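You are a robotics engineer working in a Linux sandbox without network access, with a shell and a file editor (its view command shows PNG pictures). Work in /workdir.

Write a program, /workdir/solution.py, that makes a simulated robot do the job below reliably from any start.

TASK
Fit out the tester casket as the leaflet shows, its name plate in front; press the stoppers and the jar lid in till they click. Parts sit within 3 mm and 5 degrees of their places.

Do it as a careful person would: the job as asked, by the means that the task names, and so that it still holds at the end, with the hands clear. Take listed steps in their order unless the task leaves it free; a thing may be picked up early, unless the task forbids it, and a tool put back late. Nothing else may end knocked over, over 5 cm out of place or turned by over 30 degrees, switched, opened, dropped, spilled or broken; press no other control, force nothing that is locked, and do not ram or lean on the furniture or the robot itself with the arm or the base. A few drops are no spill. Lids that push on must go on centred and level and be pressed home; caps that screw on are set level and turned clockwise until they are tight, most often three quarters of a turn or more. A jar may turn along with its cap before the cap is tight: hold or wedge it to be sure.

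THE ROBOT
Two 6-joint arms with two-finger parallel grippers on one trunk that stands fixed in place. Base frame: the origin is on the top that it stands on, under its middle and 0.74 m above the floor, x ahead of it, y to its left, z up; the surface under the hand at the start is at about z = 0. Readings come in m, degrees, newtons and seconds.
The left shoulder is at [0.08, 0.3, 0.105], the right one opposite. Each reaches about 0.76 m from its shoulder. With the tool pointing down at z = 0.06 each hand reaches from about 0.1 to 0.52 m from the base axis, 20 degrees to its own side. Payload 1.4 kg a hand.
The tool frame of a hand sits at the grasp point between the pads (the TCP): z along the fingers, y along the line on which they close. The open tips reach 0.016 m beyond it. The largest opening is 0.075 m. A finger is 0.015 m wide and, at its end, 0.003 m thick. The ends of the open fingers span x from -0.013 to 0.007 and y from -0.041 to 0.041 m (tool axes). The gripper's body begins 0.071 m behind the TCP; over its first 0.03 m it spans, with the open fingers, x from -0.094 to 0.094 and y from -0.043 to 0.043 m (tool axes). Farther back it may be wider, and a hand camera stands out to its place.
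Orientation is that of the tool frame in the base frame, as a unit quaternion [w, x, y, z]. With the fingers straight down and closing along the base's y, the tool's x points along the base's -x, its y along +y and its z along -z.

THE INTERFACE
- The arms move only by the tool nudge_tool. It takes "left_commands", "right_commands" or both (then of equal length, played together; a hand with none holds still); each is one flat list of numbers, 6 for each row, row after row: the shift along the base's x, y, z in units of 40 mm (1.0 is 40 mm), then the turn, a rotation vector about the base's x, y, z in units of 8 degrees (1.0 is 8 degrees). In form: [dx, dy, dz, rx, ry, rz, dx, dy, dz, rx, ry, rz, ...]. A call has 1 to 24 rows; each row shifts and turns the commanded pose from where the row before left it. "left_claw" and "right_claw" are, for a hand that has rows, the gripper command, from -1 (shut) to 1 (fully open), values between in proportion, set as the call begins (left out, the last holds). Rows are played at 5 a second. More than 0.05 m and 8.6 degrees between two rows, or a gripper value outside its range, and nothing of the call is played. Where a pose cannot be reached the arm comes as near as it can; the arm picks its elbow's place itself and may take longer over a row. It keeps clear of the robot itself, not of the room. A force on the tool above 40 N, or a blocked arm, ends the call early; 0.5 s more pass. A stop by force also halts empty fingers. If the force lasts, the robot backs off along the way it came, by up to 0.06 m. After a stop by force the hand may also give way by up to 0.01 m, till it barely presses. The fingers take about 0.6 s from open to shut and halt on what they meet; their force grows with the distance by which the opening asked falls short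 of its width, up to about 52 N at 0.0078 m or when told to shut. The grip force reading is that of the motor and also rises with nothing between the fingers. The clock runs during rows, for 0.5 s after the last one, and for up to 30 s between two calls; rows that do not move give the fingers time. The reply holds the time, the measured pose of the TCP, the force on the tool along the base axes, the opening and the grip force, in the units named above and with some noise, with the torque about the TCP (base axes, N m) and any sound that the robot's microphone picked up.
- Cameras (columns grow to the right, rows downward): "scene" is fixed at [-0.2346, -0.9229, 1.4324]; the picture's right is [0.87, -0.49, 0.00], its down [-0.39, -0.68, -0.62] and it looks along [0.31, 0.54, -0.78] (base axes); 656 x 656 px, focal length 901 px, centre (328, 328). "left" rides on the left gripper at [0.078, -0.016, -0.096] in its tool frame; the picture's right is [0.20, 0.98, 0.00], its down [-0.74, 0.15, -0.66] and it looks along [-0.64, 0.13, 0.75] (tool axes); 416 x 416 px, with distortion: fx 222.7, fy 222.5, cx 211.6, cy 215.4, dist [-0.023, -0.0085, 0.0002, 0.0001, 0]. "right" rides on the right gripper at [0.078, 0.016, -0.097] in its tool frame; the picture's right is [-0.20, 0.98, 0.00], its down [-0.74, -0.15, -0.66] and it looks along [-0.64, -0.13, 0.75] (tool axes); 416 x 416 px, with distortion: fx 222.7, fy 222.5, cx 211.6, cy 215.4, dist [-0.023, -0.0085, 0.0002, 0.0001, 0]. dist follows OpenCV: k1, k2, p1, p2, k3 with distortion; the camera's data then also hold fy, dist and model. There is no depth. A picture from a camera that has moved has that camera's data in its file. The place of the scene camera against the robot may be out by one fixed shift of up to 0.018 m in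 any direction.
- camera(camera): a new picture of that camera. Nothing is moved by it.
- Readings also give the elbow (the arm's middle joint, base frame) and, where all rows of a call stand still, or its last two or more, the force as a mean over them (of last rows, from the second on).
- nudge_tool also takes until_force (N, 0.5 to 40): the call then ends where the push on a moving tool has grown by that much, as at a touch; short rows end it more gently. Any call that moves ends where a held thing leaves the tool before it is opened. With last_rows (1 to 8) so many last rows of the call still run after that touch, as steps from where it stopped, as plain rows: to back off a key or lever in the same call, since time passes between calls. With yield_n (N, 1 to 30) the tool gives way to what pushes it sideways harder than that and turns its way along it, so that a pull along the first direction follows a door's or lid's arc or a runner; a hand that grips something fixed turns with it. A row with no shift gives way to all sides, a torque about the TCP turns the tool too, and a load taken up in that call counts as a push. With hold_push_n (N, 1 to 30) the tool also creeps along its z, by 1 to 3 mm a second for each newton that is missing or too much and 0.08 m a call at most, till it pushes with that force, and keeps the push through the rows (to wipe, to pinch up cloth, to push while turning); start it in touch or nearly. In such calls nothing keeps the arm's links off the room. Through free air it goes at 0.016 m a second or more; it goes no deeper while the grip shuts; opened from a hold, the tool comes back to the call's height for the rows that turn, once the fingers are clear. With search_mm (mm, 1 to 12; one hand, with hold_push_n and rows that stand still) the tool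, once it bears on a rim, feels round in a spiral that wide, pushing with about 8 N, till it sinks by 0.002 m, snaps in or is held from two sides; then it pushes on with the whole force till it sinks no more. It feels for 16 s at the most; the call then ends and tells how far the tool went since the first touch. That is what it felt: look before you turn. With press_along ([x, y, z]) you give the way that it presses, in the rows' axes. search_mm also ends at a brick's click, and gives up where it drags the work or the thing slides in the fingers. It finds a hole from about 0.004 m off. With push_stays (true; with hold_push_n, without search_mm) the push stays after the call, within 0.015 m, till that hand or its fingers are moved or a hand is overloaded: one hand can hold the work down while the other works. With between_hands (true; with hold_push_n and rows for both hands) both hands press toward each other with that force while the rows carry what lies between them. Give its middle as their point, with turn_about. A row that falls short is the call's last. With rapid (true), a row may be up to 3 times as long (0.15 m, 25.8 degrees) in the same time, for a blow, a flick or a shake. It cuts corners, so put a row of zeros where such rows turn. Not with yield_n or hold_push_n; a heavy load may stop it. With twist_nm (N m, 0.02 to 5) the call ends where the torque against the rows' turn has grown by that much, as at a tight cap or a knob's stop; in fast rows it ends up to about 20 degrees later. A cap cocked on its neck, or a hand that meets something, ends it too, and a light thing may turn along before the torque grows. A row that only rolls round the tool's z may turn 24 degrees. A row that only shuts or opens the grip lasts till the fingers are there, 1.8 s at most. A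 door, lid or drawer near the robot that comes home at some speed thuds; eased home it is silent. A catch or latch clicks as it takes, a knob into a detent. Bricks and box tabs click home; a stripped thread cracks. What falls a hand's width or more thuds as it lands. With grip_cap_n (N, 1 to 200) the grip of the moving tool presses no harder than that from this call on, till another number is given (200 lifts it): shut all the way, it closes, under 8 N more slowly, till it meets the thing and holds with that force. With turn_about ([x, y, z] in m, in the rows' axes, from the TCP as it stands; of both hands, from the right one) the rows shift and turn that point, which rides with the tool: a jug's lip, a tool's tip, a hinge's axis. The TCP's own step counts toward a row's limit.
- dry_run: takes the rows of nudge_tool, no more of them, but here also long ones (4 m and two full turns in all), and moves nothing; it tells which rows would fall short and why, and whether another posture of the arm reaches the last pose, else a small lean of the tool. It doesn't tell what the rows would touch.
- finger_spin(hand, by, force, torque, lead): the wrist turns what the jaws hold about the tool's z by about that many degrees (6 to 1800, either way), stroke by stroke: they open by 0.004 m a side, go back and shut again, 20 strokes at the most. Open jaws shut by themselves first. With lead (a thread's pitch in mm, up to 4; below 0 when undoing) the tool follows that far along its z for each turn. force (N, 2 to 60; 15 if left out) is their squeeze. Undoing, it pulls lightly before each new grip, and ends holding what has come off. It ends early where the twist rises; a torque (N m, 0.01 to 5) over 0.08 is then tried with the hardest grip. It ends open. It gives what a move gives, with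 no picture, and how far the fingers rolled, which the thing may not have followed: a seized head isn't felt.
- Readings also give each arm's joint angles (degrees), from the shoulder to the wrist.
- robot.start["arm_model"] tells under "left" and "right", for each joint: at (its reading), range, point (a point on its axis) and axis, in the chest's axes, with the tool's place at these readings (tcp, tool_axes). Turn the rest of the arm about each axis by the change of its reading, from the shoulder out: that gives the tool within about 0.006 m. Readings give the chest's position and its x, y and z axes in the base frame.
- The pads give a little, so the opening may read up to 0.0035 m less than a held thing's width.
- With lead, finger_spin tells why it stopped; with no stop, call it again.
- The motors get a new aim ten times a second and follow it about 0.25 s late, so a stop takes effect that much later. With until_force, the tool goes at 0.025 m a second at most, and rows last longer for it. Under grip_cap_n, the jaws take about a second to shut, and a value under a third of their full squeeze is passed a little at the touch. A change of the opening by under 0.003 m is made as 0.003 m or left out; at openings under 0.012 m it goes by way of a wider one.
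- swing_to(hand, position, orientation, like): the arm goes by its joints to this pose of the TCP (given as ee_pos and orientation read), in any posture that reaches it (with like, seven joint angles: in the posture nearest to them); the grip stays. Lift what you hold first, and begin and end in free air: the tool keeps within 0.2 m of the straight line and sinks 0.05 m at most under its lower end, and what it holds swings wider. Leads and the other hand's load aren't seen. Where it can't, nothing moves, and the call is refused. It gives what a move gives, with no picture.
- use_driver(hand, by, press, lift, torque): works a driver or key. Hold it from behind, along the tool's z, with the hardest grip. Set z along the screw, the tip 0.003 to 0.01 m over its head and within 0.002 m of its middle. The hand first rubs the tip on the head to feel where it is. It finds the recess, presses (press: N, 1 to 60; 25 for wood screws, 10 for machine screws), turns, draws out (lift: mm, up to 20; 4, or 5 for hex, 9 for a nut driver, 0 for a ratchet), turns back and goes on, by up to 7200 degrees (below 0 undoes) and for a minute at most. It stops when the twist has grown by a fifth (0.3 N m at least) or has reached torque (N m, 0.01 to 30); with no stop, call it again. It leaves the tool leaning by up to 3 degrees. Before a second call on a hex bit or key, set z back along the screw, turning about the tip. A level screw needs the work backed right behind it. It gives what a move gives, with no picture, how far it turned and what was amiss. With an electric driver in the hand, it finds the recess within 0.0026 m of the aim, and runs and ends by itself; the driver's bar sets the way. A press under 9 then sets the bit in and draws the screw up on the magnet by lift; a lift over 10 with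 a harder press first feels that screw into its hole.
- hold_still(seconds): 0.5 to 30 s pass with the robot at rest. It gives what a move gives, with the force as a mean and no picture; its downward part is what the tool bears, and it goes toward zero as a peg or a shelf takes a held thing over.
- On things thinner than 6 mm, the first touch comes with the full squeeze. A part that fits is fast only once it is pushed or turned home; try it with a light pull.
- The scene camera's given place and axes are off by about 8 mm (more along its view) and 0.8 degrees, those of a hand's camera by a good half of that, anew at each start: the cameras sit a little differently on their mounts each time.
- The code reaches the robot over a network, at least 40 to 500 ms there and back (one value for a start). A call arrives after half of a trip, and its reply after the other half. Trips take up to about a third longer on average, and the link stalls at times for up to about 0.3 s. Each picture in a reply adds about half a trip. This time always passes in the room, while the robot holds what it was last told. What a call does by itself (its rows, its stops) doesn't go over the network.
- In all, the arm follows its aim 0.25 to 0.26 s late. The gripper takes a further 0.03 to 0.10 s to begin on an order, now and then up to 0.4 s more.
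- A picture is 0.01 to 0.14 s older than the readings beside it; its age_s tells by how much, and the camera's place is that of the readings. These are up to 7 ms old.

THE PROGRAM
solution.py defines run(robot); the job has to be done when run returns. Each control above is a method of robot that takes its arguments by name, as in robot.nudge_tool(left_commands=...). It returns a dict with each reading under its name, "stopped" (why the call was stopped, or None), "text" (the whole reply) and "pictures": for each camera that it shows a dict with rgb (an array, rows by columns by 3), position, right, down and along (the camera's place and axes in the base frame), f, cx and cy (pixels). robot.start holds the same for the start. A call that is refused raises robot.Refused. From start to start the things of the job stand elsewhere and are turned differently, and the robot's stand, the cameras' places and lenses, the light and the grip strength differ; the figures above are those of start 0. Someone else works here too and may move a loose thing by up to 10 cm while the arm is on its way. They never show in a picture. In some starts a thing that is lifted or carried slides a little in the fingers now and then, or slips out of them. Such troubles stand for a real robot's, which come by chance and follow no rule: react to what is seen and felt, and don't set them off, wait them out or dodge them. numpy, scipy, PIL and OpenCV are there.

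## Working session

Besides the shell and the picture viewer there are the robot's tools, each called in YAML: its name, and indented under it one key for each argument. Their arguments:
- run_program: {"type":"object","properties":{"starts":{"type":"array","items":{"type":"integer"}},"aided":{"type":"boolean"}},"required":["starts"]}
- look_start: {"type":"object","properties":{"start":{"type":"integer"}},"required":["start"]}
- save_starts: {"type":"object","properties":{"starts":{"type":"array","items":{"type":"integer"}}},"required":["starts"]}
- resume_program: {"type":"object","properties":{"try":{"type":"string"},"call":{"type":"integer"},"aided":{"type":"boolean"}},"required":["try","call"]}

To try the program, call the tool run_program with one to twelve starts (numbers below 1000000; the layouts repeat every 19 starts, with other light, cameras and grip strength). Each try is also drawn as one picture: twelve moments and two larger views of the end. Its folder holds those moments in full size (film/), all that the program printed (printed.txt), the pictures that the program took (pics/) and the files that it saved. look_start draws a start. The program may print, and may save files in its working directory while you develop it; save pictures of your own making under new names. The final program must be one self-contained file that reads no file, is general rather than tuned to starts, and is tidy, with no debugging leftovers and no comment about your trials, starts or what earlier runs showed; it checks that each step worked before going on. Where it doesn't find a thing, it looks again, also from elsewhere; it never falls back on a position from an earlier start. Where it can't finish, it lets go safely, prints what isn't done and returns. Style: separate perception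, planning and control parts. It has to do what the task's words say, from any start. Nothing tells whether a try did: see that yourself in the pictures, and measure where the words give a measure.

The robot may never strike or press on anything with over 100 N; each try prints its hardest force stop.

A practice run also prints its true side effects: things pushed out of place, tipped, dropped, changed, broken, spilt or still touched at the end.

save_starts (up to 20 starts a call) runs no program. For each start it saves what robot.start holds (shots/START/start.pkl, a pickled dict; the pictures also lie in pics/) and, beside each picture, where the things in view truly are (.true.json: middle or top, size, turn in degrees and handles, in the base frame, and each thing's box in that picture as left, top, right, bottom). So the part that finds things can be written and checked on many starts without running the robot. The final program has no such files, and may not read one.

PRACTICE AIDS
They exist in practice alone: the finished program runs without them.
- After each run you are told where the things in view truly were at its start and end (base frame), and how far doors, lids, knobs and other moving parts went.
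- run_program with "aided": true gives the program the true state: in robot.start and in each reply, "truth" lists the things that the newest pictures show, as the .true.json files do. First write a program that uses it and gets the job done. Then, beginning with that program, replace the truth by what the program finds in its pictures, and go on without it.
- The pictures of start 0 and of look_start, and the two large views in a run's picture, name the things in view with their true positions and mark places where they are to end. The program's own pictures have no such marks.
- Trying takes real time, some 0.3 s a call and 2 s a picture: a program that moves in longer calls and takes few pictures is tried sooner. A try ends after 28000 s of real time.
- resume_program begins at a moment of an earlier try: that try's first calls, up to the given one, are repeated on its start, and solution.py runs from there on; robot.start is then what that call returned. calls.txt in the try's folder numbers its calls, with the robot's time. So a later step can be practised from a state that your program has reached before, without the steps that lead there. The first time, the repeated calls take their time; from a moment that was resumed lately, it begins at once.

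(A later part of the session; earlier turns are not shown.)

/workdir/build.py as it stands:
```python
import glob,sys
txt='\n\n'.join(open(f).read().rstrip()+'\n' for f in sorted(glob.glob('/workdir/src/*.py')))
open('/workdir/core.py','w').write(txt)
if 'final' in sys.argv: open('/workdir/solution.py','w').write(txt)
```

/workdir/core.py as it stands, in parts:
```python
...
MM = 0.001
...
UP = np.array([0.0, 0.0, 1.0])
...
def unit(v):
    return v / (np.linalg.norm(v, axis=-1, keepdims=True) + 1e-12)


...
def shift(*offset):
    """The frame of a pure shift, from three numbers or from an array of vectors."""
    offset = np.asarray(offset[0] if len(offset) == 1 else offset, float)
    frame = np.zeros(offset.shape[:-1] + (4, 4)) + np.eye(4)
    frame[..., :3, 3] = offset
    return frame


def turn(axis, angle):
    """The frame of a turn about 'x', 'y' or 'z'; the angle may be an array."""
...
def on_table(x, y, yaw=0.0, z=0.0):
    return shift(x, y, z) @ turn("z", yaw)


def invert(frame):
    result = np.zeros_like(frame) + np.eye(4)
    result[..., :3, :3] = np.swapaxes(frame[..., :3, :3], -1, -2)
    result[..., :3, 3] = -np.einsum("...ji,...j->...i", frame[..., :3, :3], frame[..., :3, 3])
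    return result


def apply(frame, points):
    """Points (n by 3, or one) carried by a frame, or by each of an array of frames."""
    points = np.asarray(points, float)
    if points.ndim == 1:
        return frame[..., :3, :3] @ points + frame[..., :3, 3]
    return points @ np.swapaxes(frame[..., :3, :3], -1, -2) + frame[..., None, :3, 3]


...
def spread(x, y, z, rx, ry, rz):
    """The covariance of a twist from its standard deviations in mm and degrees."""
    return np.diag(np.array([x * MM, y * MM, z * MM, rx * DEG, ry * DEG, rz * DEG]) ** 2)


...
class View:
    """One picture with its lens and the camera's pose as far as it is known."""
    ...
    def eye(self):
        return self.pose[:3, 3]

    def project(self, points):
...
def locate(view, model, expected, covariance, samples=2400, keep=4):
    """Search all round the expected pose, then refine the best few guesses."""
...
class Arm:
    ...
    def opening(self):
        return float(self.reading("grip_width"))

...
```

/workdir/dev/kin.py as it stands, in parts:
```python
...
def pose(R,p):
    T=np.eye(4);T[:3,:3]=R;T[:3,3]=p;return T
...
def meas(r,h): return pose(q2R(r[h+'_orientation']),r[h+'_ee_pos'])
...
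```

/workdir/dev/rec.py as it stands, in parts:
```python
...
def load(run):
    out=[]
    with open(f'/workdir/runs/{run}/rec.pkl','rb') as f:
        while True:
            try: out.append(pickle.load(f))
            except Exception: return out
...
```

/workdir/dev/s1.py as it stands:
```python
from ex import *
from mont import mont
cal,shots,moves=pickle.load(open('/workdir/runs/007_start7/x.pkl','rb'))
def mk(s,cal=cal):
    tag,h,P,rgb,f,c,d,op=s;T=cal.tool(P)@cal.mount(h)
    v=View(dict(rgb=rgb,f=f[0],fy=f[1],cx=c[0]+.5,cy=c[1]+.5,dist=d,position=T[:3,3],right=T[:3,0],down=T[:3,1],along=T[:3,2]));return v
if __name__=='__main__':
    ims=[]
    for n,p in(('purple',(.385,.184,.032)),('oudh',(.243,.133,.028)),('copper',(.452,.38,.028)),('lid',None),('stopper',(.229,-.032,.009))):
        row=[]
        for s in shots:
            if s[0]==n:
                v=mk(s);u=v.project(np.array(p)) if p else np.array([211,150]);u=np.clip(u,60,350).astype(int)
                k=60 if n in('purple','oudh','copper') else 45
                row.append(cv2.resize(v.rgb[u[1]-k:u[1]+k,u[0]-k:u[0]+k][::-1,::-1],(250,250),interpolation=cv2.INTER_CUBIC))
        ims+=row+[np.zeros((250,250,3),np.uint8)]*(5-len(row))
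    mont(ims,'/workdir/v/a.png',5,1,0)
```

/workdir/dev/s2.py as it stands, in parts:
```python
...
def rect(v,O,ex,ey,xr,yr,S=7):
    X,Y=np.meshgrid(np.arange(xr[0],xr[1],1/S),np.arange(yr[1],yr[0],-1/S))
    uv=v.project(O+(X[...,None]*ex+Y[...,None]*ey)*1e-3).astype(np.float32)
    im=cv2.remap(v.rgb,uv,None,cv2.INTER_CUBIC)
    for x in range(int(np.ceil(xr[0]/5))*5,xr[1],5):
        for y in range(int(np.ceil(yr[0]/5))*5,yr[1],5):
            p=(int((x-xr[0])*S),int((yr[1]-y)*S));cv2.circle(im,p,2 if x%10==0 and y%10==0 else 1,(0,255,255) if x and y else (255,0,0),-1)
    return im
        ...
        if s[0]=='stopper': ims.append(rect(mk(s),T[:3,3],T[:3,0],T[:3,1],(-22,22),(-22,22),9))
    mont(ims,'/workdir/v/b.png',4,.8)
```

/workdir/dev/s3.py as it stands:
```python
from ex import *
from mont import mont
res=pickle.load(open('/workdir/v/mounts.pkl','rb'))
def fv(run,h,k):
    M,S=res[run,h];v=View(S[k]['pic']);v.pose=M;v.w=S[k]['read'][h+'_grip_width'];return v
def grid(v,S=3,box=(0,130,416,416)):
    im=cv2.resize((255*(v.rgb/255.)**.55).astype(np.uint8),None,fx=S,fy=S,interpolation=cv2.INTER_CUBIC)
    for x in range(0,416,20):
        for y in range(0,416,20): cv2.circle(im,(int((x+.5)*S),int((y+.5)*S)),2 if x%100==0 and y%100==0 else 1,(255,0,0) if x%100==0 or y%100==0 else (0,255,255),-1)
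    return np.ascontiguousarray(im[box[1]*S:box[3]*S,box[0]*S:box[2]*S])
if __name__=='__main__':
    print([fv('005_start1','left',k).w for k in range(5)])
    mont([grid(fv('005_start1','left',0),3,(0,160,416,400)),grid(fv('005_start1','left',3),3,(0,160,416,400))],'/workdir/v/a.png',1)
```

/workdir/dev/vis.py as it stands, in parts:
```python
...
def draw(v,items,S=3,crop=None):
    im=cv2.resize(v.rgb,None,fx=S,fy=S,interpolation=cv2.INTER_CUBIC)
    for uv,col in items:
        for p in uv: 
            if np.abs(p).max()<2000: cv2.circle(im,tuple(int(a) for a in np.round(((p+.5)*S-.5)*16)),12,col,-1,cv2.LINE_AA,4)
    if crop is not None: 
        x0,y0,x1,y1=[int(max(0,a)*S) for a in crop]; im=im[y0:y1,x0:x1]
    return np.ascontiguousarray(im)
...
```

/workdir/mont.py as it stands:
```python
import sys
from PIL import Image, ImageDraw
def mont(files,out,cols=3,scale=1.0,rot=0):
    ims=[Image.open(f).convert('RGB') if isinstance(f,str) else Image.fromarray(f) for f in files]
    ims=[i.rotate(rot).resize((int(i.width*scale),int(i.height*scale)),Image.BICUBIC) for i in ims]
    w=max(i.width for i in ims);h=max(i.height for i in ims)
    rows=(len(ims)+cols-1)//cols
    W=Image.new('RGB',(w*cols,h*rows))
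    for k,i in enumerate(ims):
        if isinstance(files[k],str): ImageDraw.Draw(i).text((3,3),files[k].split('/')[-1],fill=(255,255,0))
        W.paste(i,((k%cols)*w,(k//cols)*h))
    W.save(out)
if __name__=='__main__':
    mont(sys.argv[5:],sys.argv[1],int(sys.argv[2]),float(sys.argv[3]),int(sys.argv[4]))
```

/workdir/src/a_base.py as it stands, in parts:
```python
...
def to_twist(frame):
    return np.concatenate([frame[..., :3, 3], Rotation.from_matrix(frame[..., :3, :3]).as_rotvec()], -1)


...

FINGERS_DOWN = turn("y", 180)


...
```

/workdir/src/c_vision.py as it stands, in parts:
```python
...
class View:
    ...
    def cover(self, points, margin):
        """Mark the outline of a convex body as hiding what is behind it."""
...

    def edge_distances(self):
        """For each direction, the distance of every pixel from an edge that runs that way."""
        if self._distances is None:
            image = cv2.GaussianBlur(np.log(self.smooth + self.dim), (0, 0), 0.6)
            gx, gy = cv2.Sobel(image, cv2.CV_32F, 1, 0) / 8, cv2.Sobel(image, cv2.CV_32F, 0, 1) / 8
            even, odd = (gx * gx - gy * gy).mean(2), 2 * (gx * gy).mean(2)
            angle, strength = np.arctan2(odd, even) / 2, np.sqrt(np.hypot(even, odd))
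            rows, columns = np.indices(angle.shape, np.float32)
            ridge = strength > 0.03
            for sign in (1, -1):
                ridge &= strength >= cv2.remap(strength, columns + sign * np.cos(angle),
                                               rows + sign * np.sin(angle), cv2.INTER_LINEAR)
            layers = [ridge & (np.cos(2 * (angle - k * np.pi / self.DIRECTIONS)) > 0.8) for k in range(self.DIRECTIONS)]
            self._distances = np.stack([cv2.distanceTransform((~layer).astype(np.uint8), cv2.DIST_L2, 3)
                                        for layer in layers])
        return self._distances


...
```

View /workdir/v/a.png

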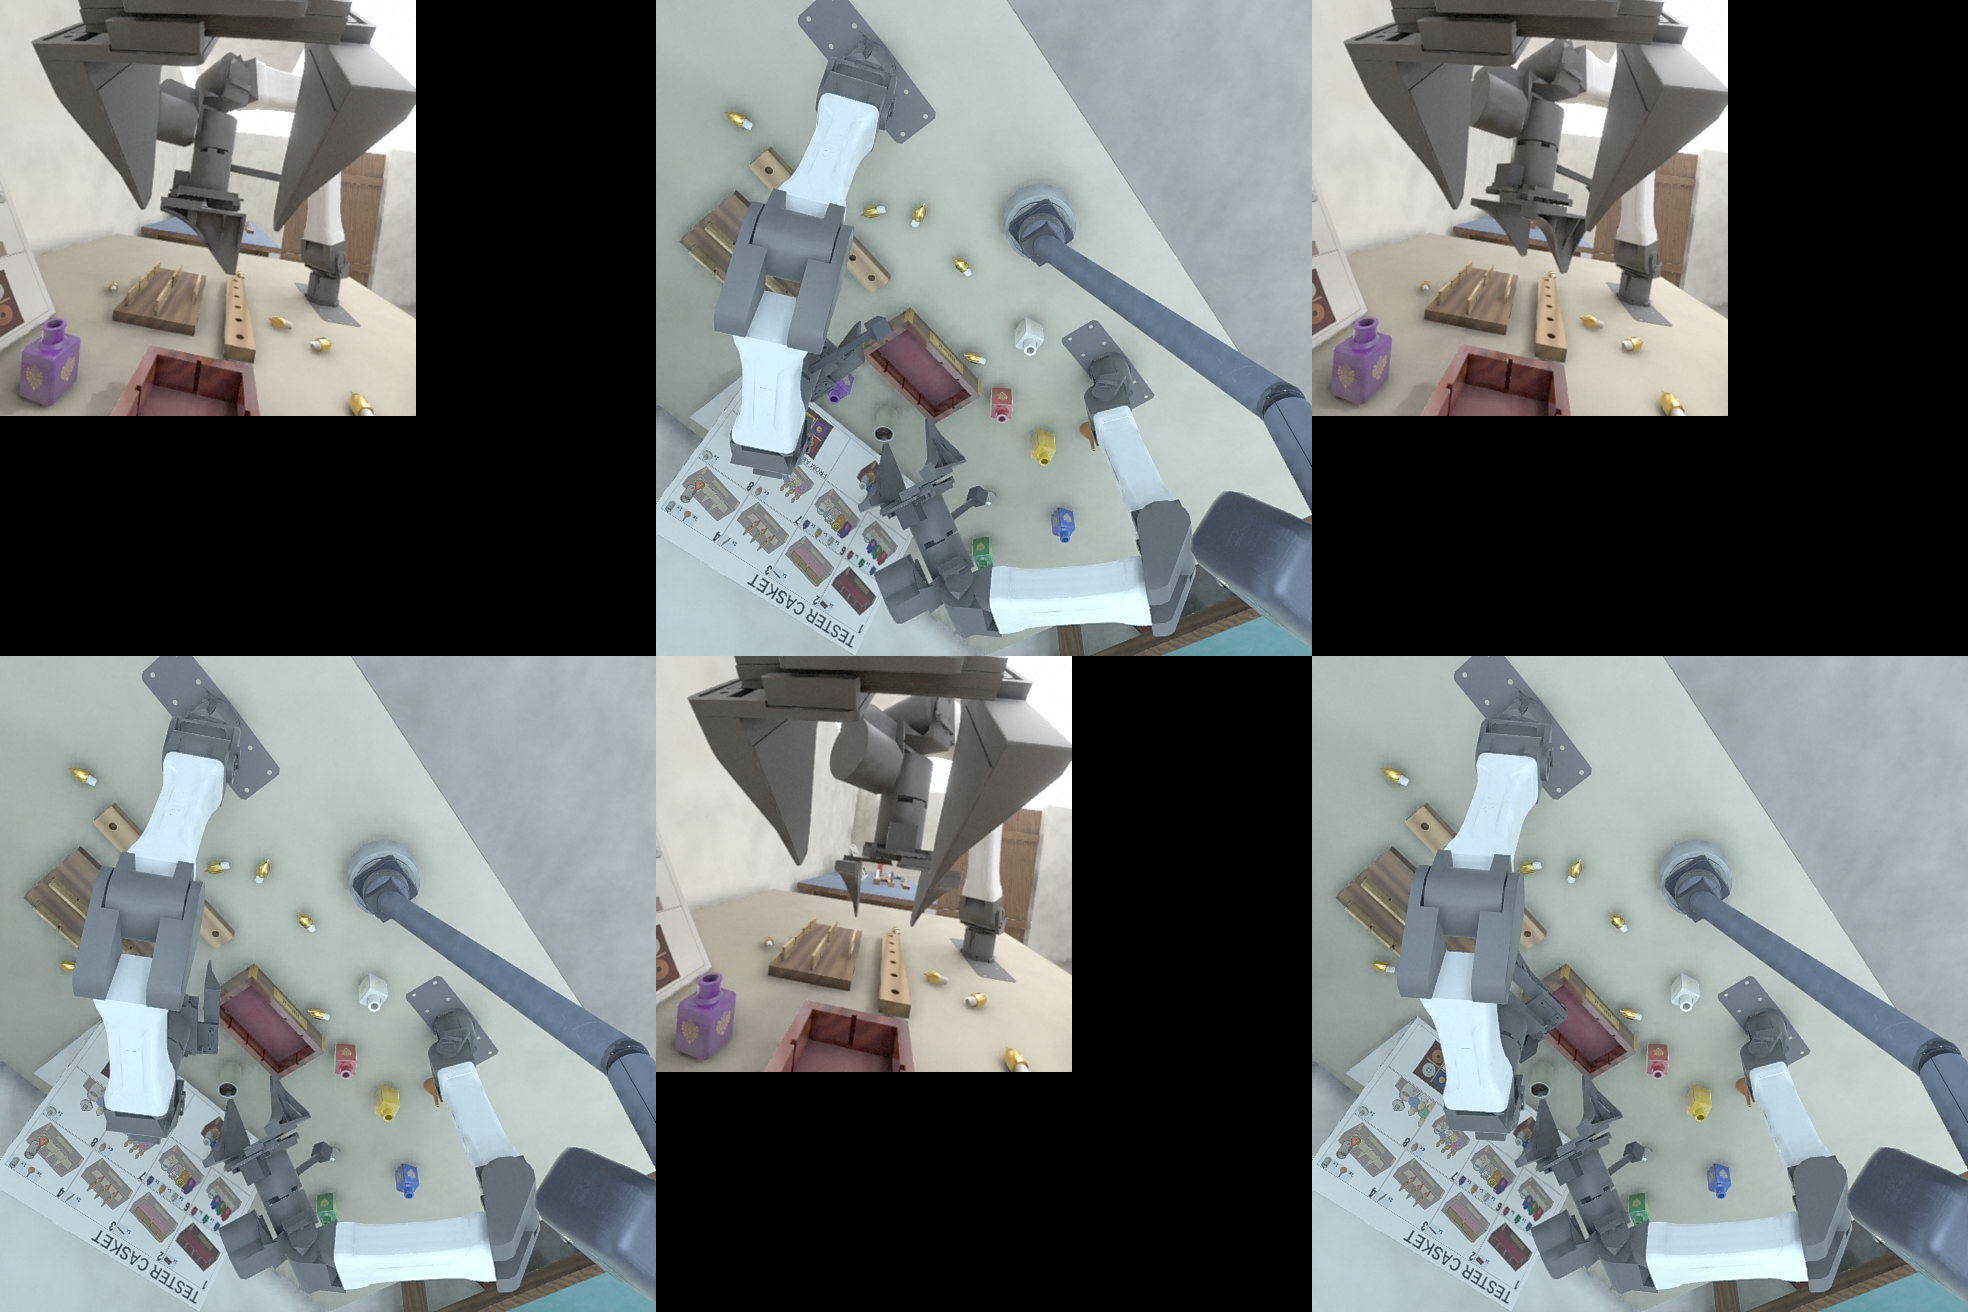

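```bash
cd /workdir/dev; cat > s5.py <<'E'
from s2 import *
import kin
S=[s for s in pickle.load(open('/workdir/runs/004_start14/shots.pkl','rb')) if 'grip' in s['tag'] and s['cam']=='left'];ims=[]
for k,y in((0,None),(2,0)):
    s=S[k];v=View(s['pic']);v.rgb=(255*(v.rgb/255.)**.55).astype(np.uint8);T=kin.meas(s['read'],'right');e=apply(invert(T),v.eye);print(e,s['read']['right_grip_width'])
    if k==0: ims.append(rect(v,apply(T,[0,np.sign(e[1])*.04,0]),T[:3,0],-T[:3,2],(-110,110),(-45,150),3))
    else: ims.append(rect(v,apply(T,[0,0,0]),T[:3,1],-T[:3,2],(-90,90),(-45,150),3))
mont(ims,'/workdir/v/a.png',2)
E
python3 s5.py
```

```text
[-0.004  0.323 -0.084] 0.075
[-0.323 -0.    -0.082] 0.075
```

View /workdir/v/a.png

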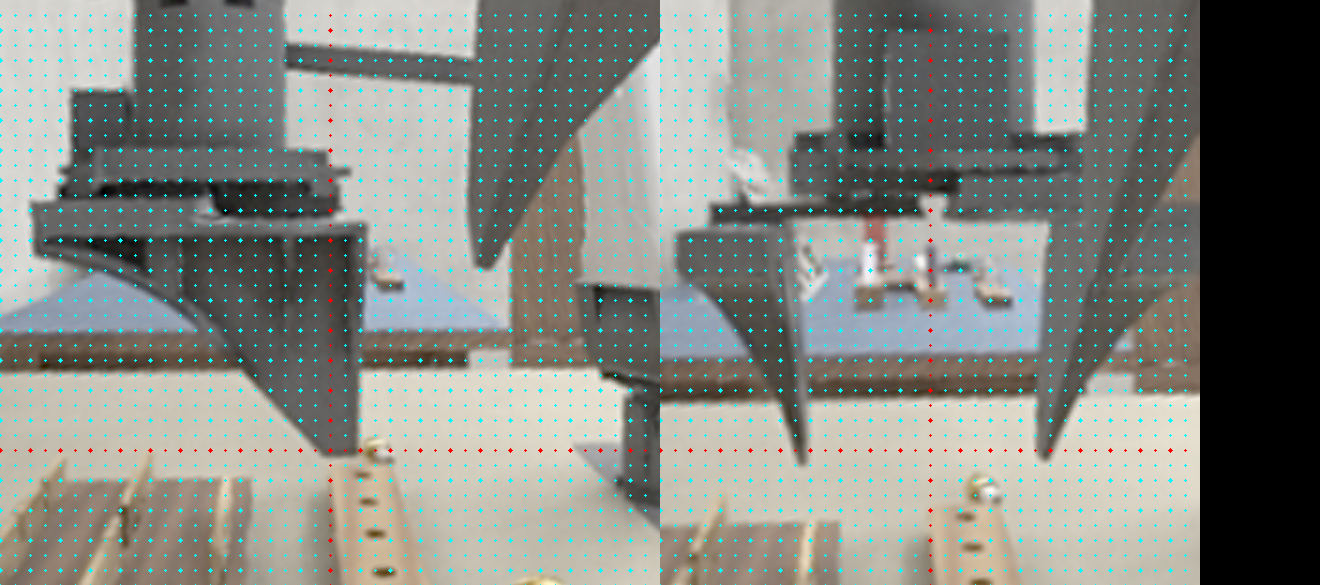

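```bash
cd /workdir/dev
cat > s6.py <<'E'
from ex import *
from mont import mont
ims=[]
for k in range(19):
    s=pickle.load(open(f'/workdir/shots/{k}/start.pkl','rb'));v=View(s['pictures']['scene'])
    S=.0028;Y,X=np.meshgrid(np.arange(.66,-.66,-S),np.arange(.85,-.12,-S))
    im=cv2.remap(v.rgb,v.project(np.stack([X,Y,0*X],-1)).astype(np.float32),None,cv2.INTER_AREA)
    for x in np.arange(0,.81,.1):
        for y in np.arange(-.6,.61,.1): cv2.circle(im,(int((.66-y)/S),int((.85-x)/S)),1,(255,0,0) if abs(y)<.01 or abs(x-.5)<.01 else (0,255,255),-1)
    cv2.putText(im,str(k),(5,20),0,.7,(255,255,0),2);ims.append(im)
mont(ims[:12],'/workdir/v/a.png',4);mont(ims[12:],'/workdir/v/b.png',4)
E
python3 s6.py
```

```text
(no output)
```

View /workdir/v/a.png

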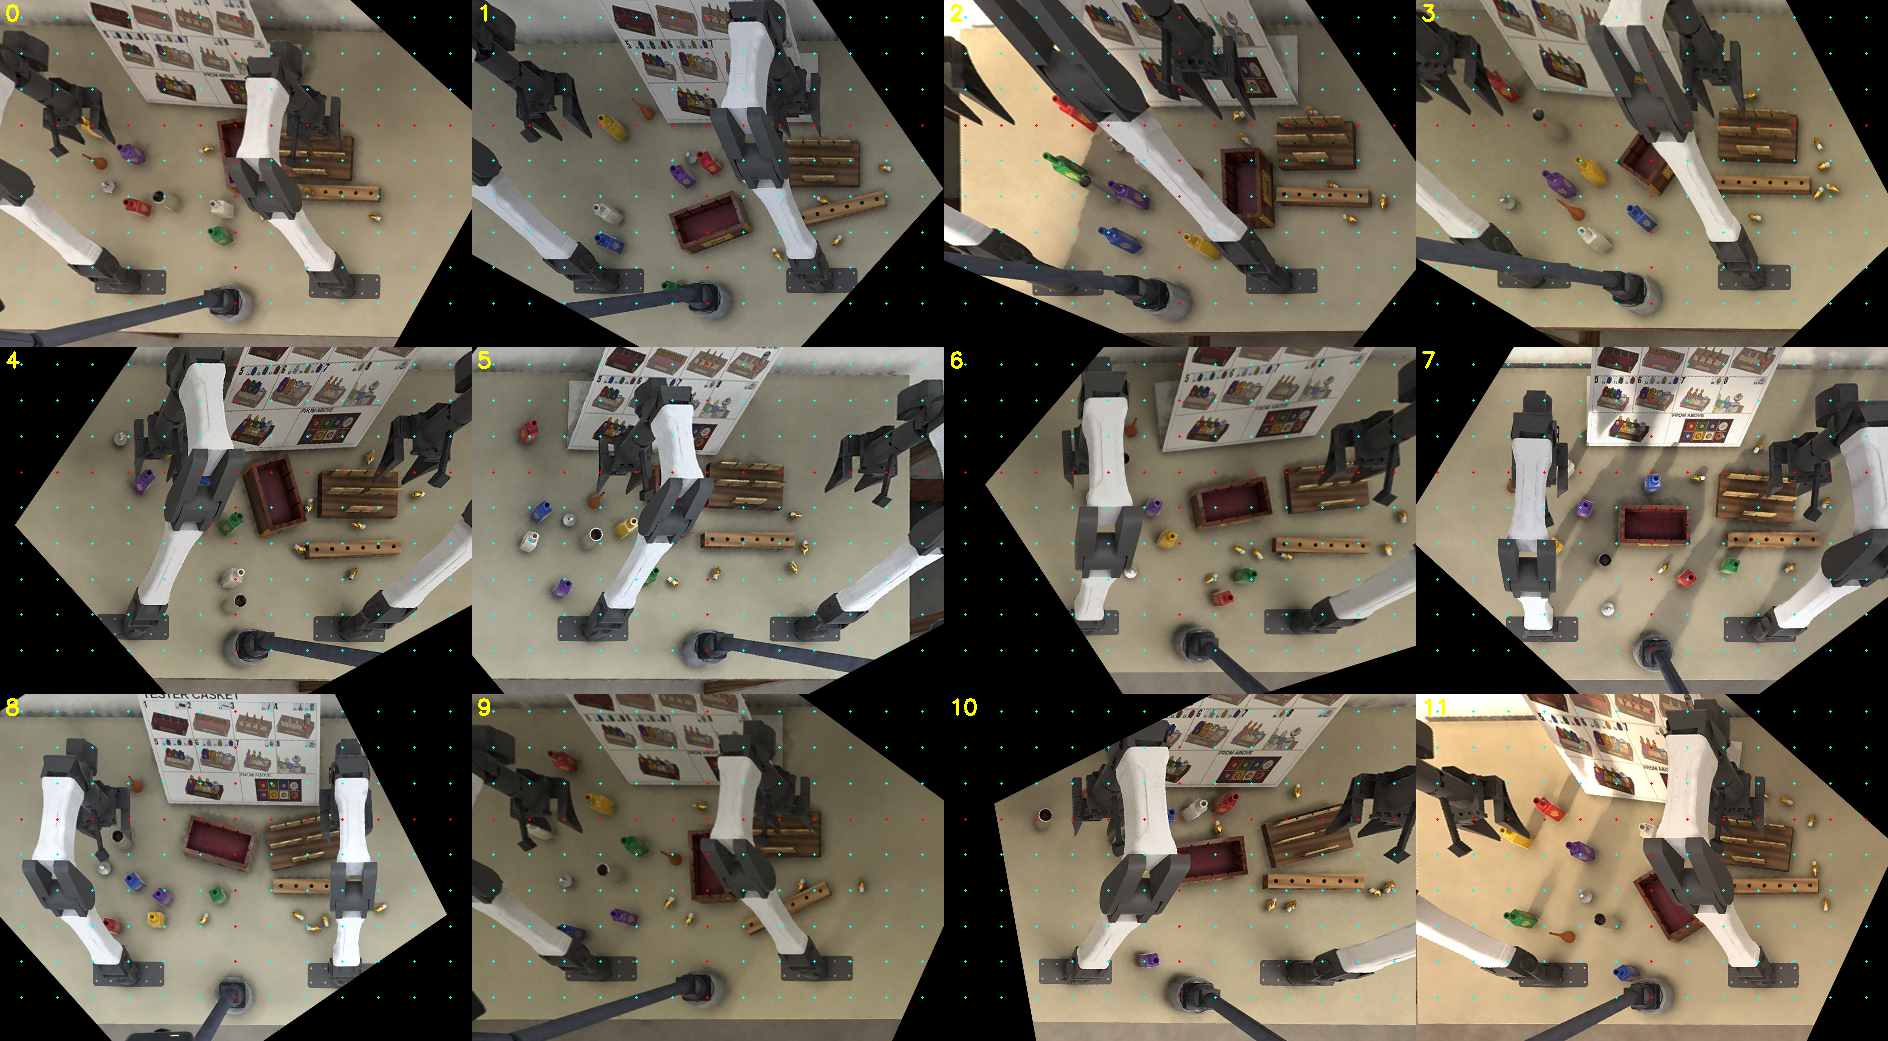

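View /workdir/v/b.png

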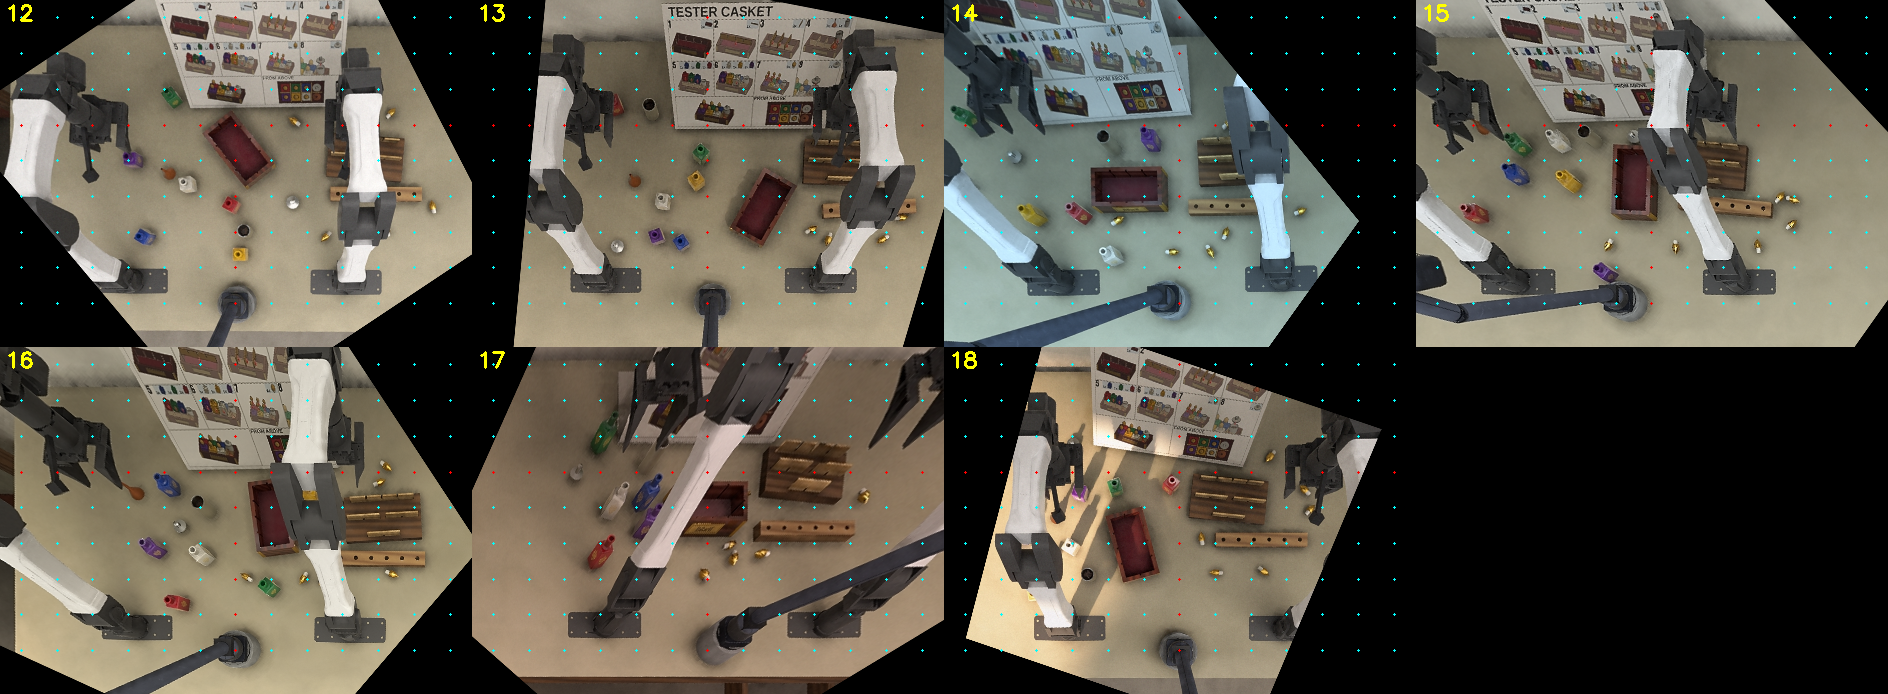

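```bash
cd /workdir
cat > src/b_shapes.py <<'E'
# ======================================================================================
# Geometry: the shapes of the parts and of the hand (sizes in mm)
# ======================================================================================


def stroke(*corners, step=2.5):
    """Edge points (place and direction) along the lines from corner to corner."""
    points = []
    for start, end in zip(np.array(corners[:-1], float), np.array(corners[1:], float)):
        length = np.linalg.norm(end - start)
        trim = min(0.3, 2.0 / length)
        shares = np.linspace(trim, 1 - trim, max(1, int(length / step)))[:, None]
        points.append(np.c_[(start + shares * (end - start)) * MM, np.tile(unit(end - start), (len(shares), 1))])
    return np.vstack(points)


def rectangle(half_x, half_y, z):
    return [(sx * half_x, sy * half_y, z) for sx, sy in ((1, 1), (-1, 1), (-1, -1), (1, -1), (1, 1))]


def box_edges(half_x, half_y, height, step=2.5):
    foot, top = rectangle(half_x, half_y, 0), rectangle(half_x, half_y, height)
    return np.vstack([stroke(*corners, step=step) for corners in [foot, top, *zip(foot[:4], top)]])


def block(half_x, half_y, bottom, top, x=0.0, y=0.0, rounding=0.0):
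    return np.array([x, y, (bottom + top) / 2, half_x, half_y, (top - bottom) / 2, rounding]) * MM


def drum(radius, bottom, top):
    return block(radius, radius, bottom, top, rounding=radius)


def crossed(blocks, eye, points, margin):
    """Whether the sight lines from the eye to the points pass through any of the blocks."""
    rays = 1 / (points - eye + 1e-9)[:, None]
    middle, half = (blocks[:, :3] - eye) * rays, np.abs((blocks[:, 3:6] + margin) * rays)
    enter, leave = (middle - half).max(-1), (middle + half).min(-1)
    return ((enter < leave) & (enter < 1) & (leave > 0)).any(1)


class Shape:
    """A solid that stands on z = 0: blocks that cover it, and the edges that a picture shows of it.

    A turned part has a profile of (radius, z), from the bottom up and over the top inwards;
    creases are the corners of the profile that show as rings even where they are no outline.
    """

    def __init__(self, blocks, lines=np.zeros((0, 6)), profile=(), creases=()):
        self.blocks, self.lines = np.array(blocks), lines
        self.profile, self.creases = np.array(profile, float) * MM, creases
        signs = np.array(list(itertools.product((-1, 1), repeat=3)))
        self.corners = (self.blocks[:, None, :3] + self.blocks[:, None, 3:6] * signs).reshape(-1, 3)
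        self.middle = (self.corners.min(0) + self.corners.max(0)) / 2
        self.radius = np.linalg.norm(self.corners - self.middle, axis=1).max()

    def distance(self, points):
        """How far points (in the shape's frame) are outside it."""
        beyond = np.abs(points[..., None, :] - self.blocks[:, :3]) - self.blocks[:, 3:6]
        x, y, z = beyond[..., 0] + self.blocks[:, 6], beyond[..., 1] + self.blocks[:, 6], beyond[..., 2]
        flat = np.hypot(np.maximum(x, 0), np.maximum(y, 0)) + np.minimum(np.maximum(x, y), 0) - self.blocks[:, 6]
        return (np.hypot(np.maximum(flat, 0), np.maximum(z, 0)) + np.minimum(np.maximum(flat, z), 0)).min(-1)

    def edges(self, eye):
        """The edge points that can be seen from the eye (in the shape's frame)."""
        edges = np.vstack([self.lines, *self._outline(eye)])
        square = self.blocks[self.blocks[:, 6] < self.blocks[:, 3] / 2]
        hidden = crossed(square, eye, edges[:, :3], -0.9 * MM)
        if len(self.profile):
            steps = np.array([1.5, 3, 5, 8, 12, 17, 24, 34])[:, None, None] * MM
            probes = edges[:, :3] + steps * unit(eye - edges[:, :3])
            outer = self.profile[:self.profile[:, 1].argmax() + 1]
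            radii = np.interp(probes[..., 2], outer[:, 1], outer[:, 0], left=0, right=0)
            hidden |= (np.hypot(probes[..., 0], probes[..., 1]) < radii - 0.25 * MM).any(0)
        return edges[~hidden]

    def _outline(self, eye):
        away, towards = np.hypot(eye[0], eye[1]) + 1e-9, np.arctan2(eye[1], eye[0])

        def facing(index, angles):
            (r0, z0), (r1, z1) = self.profile[index:index + 2]
            return (z1 - z0) * (away * np.cos(angles - towards) - r0) - (r1 - r0) * (eye[2] - z0) > 0

        for index, ((r0, z0), (r1, z1)) in enumerate(zip(self.profile[:-1], self.profile[1:])):
            cosine = (r0 + (r1 - r0) * (eye[2] - z0) / (z1 - z0)) / away if z1 > z0 else 2
            for angle in towards + np.arccos(cosine) * np.array([1, -1]) if abs(cosine) < 1 else ():
                outward = np.array([np.cos(angle), np.sin(angle), 0])
                yield stroke((r0 * outward + z0 * UP) / MM, (r1 * outward + z1 * UP) / MM, step=1.5)
            if index:
                angles = np.linspace(0, 2 * np.pi, int(r0 / (0.25 * MM)), endpoint=False)
                below, above = facing(index - 1, angles), facing(index, angles)
                angles = angles[below | above if index in self.creases else below != above]
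                cos, sin = np.cos(angles), np.sin(angles)
                yield np.c_[r0 * cos, r0 * sin, z0 + 0 * cos, -sin, cos, 0 * cos]


def panel(half_length):
    return Shape([block(half_length, 2, 0, 30)], box_edges(half_length, 2, 30))


CASKET = Shape([block(93, 51, 0, 11)] + [block(93, 5.5, 0, 41, y=y) for y in (-45.5, 45.5)]
               + [block(5.5, 51, 0, 41, x=x) for x in (-87.5, 87.5)],
               np.vstack([box_edges(93, 51, 41, step=3.5), stroke(*rectangle(82, 40, 41), step=3.5)]))
LONG_DIVIDER, SHORT_DIVIDER = panel(85.5), panel(43.5)
DECANTER = Shape([block(17.5, 17.5, 0, 43, rounding=2), drum(11.5, 43, 47), drum(9.4, 47, 63)],
                 box_edges(17.1, 17.1, 42.6, step=2),
                 [(11.7, 43), (8.5, 47), (8.5, 60), (9.4, 61), (9.4, 63), (6.2, 63), (5.6, 58)], creases=(5,))
JAR = Shape([drum(17.5, 0, 56)], profile=[(0, 0), (17.5, 0), (17.5, 55), (15.8, 55), (15.8, 45)], creases=(3,))
FUNNEL = Shape([drum(17.5, 0, 8), drum(14, 8, 16), drum(9, 16, 26), drum(4, 26, 56)],
               profile=[(0, 0), (17.5, 0), (17.5, 2), (3.8, 28), (2.7, 56), (0, 56)], creases=(4,))
LID = Shape([drum(17.5, 0, 12), drum(6, 12, 26)],
            profile=[(0, 6), (17.5, 6), (17.5, 8), (3, 12), (3, 15), (6, 18), (6, 22), (3, 25), (0, 26)])
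STOPPER = Shape([drum(5.5, 0, 11.5), drum(9, 11.5, 26), drum(7, 26, 32), drum(3, 32, 38.5)],
                profile=[(0, 0), (4.2, 0), (5.5, 1.5), (5.5, 11.5), (9, 11.5), (9, 24.5), (6.3, 29.5), (2, 34.5),
                         (0.5, 38.5)], creases=(3,))

FINGER_FRONT = [(6.5, 0, 15.5), (6.5, 3.8, -54.5), (6.5, 5, -68)]
FINGER_BACK = [(6.5, 3, 15.5), (6.5, 7.3, -14), (6.5, 24.5, -51), (6.5, 25, -68)]
FINGER_HEEL = [(-5.5, 0, 15.5), (-47, 2.4, -29), (-68, 3.5, -42), (-98, 4, -50), (-98, 5, -68)]


def finger(points, opening, sign):
    """Points (or edge points) of one finger in the tool's frame."""
    points = points * np.tile([1, sign, 1], points.shape[1] // 3)
    points[:, 1] += sign * opening / 2
    return points
E
python3 build.py; cd dev; cat > s7.py <<'E'
from s1 import *
def over(v,shape,T,k=50,S=3,f=None):
    E=shape.edges(apply(invert(T),v.eye));uv=v.project(apply(T,E[:,:3]));u=np.clip(v.project(apply(T,shape.middle)),k,416-k)
    return vis.draw(v,[(uv,(0,255,0))],S,(u[0]-k,u[1]-k,u[0]+k,u[1]+k))[::-1,::-1]
LY=lambda x,y,a:on_table(x,y,a,.009)@turn('y',-90)@shift(0,0,-.0193)
if __name__=='__main__':
    ims=[]
    for n,sh,T,cov in(('purple',DECANTER,on_table(.385,.184,161),spread(2,2,1,.5,.5,3)),('oudh',JAR,on_table(.243,.133),spread(2,2,1,.5,.5,.1)),('copper',FUNNEL,on_table(.452,.38),spread(2,2,1,.5,.5,.1)),('lid',LID,on_table(.116,.125),spread(8,8,1,.5,.5,.1)),('stopper',STOPPER,LY(.229,-.032,133),spread(1,2,2,3,1,.1))):
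        row=[]
        for s in shots:
            if s[0]==n:
                v=mk(s);f=locate(v,lambda T:sh.edges(apply(invert(T),v.eye)),T,cov);print(n,f.pose[:3,3]*1e3,round(f.support,2),f.count)
                row.append(np.ascontiguousarray(over(v,sh,f.pose,*((60,3) if n in('purple','oudh','copper') else (36,5)))))
        ims+=row+[np.zeros((250,250,3),np.uint8)]*(4-len(row))
    mont(ims,'/workdir/v/a.png',4,.85,0)
E
python3 s7.py
```

```text
purple [385.479 182.813  -0.953] 0.71 208
purple [384.448 184.183   0.209] 0.72 240
purple [385.048 183.743  -0.759] 0.8 238
purple [386.192 183.792  -1.052] 0.69 205
oudh [244.221 133.385   0.691] 0.75 205
oudh [244.098 133.262   0.836] 0.79 205
oudh [244.313 132.884   0.57 ] 0.75 205
oudh [243.701 133.628   0.79 ] 0.8 205
copper [451.456 379.704   0.615] 0.76 120
copper [450.98  379.903   0.204] 0.7 137
lid [116.037 120.577   1.083] 0.78 100
lid [116.487 120.915   0.463] 0.68 100
lid [116.099 120.231   1.564] 0.81 100
lid [115.619 122.586   0.987] 0.67 100
stopper [216.628 -17.749   7.573] 0.84 73
stopper [216.518 -18.198   8.077] 0.61 76
stopper [217.091 -18.318   8.029] 0.71 87
stopper [216.776 -17.388   7.165] 0.89 75
```

View /workdir/v/a.png

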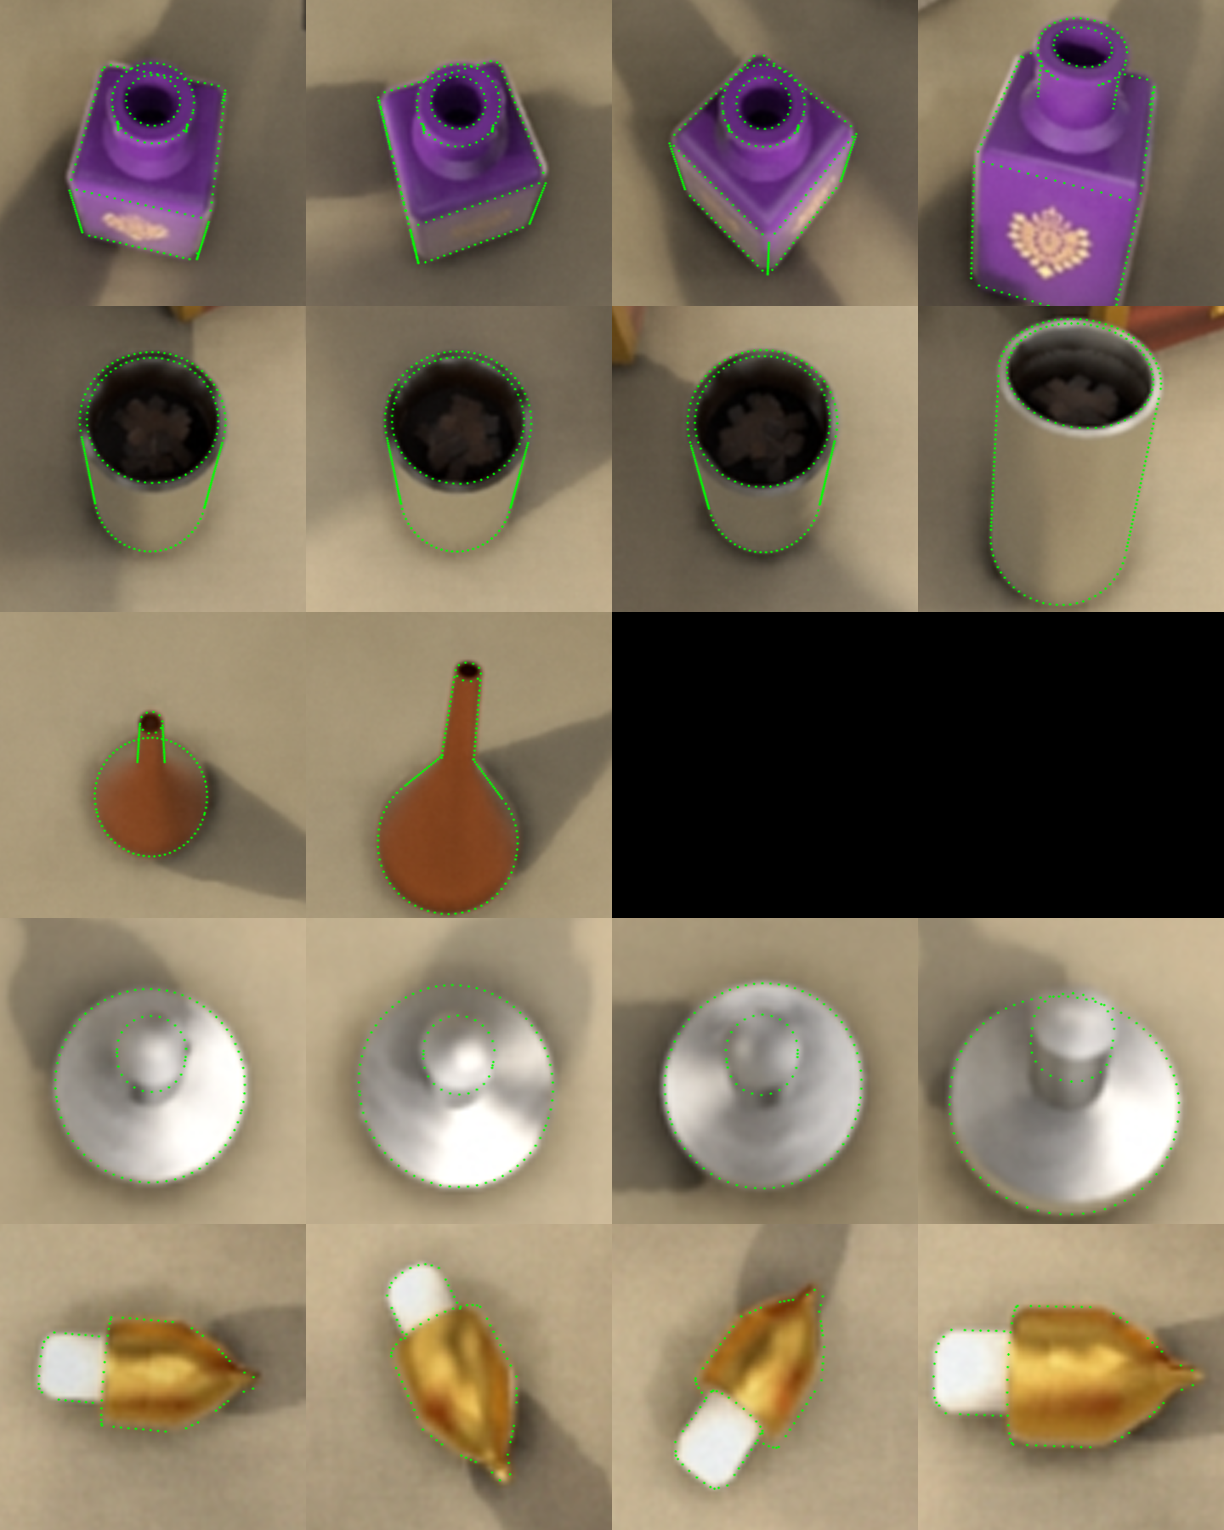

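```bash
cd /workdir; python3 - <<'E'
s=open('src/b_shapes.py').read()
s=s[:s.index('FINGER_FRONT =')]+'''# Cuts through a finger: z, the x of its heel, and the y of its inner and outer face less half the opening.
FINGER_CUTS = np.array([(15.5, -5.5, 0, 3), (-14, -33, 1.6, 7.3), (-29, -47, 2.4, 14.3), (-42, -68, 3.1, 20.3),
                        (-51, -98, 3.6, 24.5), (-68, -98, 4.5, 25)])
FINGER_FRONT = 6.5
FINGER_CORNERS = np.array([[(x, y, z) for x in (heel, FINGER_FRONT) for y in (inner, outer)]
                           for z, heel, inner, outer in FINGER_CUTS])
FINGER_EDGES = np.vstack([stroke(*FINGER_CORNERS[:3, 0], step=2), stroke(*FINGER_CORNERS[:4, 3], step=2)])
FINGER_SKIN = np.vstack([FINGER_CORNERS[0] * MM] + [
    stroke(*(share * FINGER_CORNERS[:, face] + (1 - share) * FINGER_CORNERS[:, face + 2]), step=step)[:, :3]
    for face in (0, 1) for share, step in ((0, 7), (0.35, 12), (0.7, 12), (1, 7))])
HAND_BODY = Shape([block(54, 62, -100, -66, x=-44)])
HAND_BALLS = np.array([(x, y, -84, 19) for x in (-80, -44, -8) for y in (-40, 0, 40)]
                      + [(-44, 0, -115, 32), (-44, 0, -145, 32), (-44, 0, -175, 40), (10, 0, -120, 12),
                         (35, 0, -116, 16), (60, 0, -112, 20)]) * MM


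def both_fingers(points, opening):
    """Points (or edge points) of one finger, laid out for both in the tool's frame."""
    points = points + np.eye(points.shape[-1])[1] * opening / 2
    return np.concatenate([points, points * np.tile([1, -1, 1], points.shape[-1] // 3)])
'''
s=s.replace('''DECANTER = Shape([block(17.5, 17.5, 0, 43, rounding=2), drum(11.5, 43, 47), drum(9.4, 47, 63)],
                 box_edges(17.1, 17.1, 42.6, step=2),
                 [(11.7, 43), (8.5, 47),''','''DECANTER = Shape([block(17.5, 17.5, 0, 45, rounding=2), drum(11.5, 45, 48), drum(9.4, 48, 63)],
                 box_edges(17.1, 17.1, 44.6, step=2),
                 [(11.7, 45), (8.5, 49),''')
open('src/b_shapes.py','w').write(s)
s=open('src/a_base.py').read()
s=s.replace('''FINGERS_DOWN = turn("y", 180)
''','''def carried(covariance, frame):
    """The covariance of a twist about this frame, for a twist about the frame that it is given in."""
    adjoint = np.kron(np.eye(2), frame[:3, :3])
    adjoint[:3, 3:] = np.cross(frame[:3, 3], frame[:3, :3].T).T
    return adjoint @ covariance @ adjoint.T


FINGERS_DOWN = turn("y", 180)
''')
open('src/a_base.py','w').write(s)
s=open('src/c_vision.py').read()
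s=s.replace('''    def edge_distances(self):''','''    def cover_hand(self, tool, opening):
        for piece in both_fingers(np.concatenate([FINGER_CORNERS[:-1], FINGER_CORNERS[1:]], 1) * MM, opening):
            self.cover(apply(tool, piece), 2)
        self.cover(apply(tool, HAND_BODY.corners), 4)
        self.clear[345:] = False

    def edge_distances(self):''')
open('src/c_vision.py','w').write(s)
E
python3 build.py; cd dev; cat > s8.py <<'E'
from s3 import *
ims=[]
for run,h in res:
    for k in(0,1,2):
        v=fv(run,h,k);E=both_fingers(FINGER_EDGES,v.w)
        f=locate(v,lambda T:E,np.eye(4),carried(spread(3,3,2,.7,.7,1.5),shift(-.044,0,-.05)));print(run,h,k,to_twist(f.pose)*[1e3,1e3,1e3,57,57,57],round(f.support,2))
        if k==0:
            v.cover_hand(f.pose,v.w);v.rgb=(255*(v.rgb/255.)**.55).astype(np.uint8)
            cs=cv2.findContours((~v.clear).astype(np.uint8),cv2.RETR_LIST,cv2.CHAIN_APPROX_NONE)[0]
            ims.append(vis.draw(v,[(v.project(apply(f.pose,E[:,:3])),(0,255,0)),(np.vstack([c[::3,0] for c in cs]).astype(float),(255,0,0))],2,(0,150,416,360)))
mont(ims,'/workdir/v/a.png',2)
E
python3 s8.py
```

```text
005_start1 left 0 [-0.166 -0.06   0.909 -0.574 -0.035 -0.43 ] 0.97
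005_start1 left 1 [-0.441  0.052  1.773 -0.497  0.096 -0.523] 0.92
005_start1 left 2 [-0.913  0.238  2.677 -0.146  0.309 -0.421] 0.88
005_start1 right 0 [-0.194  0.362  0.321  0.643 -0.274  0.795] 0.96
005_start1 right 1 [-0.163  0.172  0.432  0.314  0.123  0.554] 0.92
005_start1 right 2 [-0.987  0.089  2.004  0.296  0.202  0.696] 0.93
005_start7 left 0 [ 0.508 -0.634 -0.242 -0.274  0.202 -0.858] 0.93
005_start7 left 1 [ 0.383 -0.599  0.526 -0.517  0.161 -0.994] 0.96
005_start7 left 2 [-0.079 -0.404  1.73  -0.379  0.489 -0.933] 0.94
005_start7 right 0 [ 0.28  -0.261  0.566  0.099  0.248 -0.088] 0.94
005_start7 right 1 [ 0.134 -0.051  1.244  0.109  0.424  0.371] 0.94
005_start7 right 2 [-0.445 -0.191  2.718 -0.012  0.695  0.483] 0.91
```

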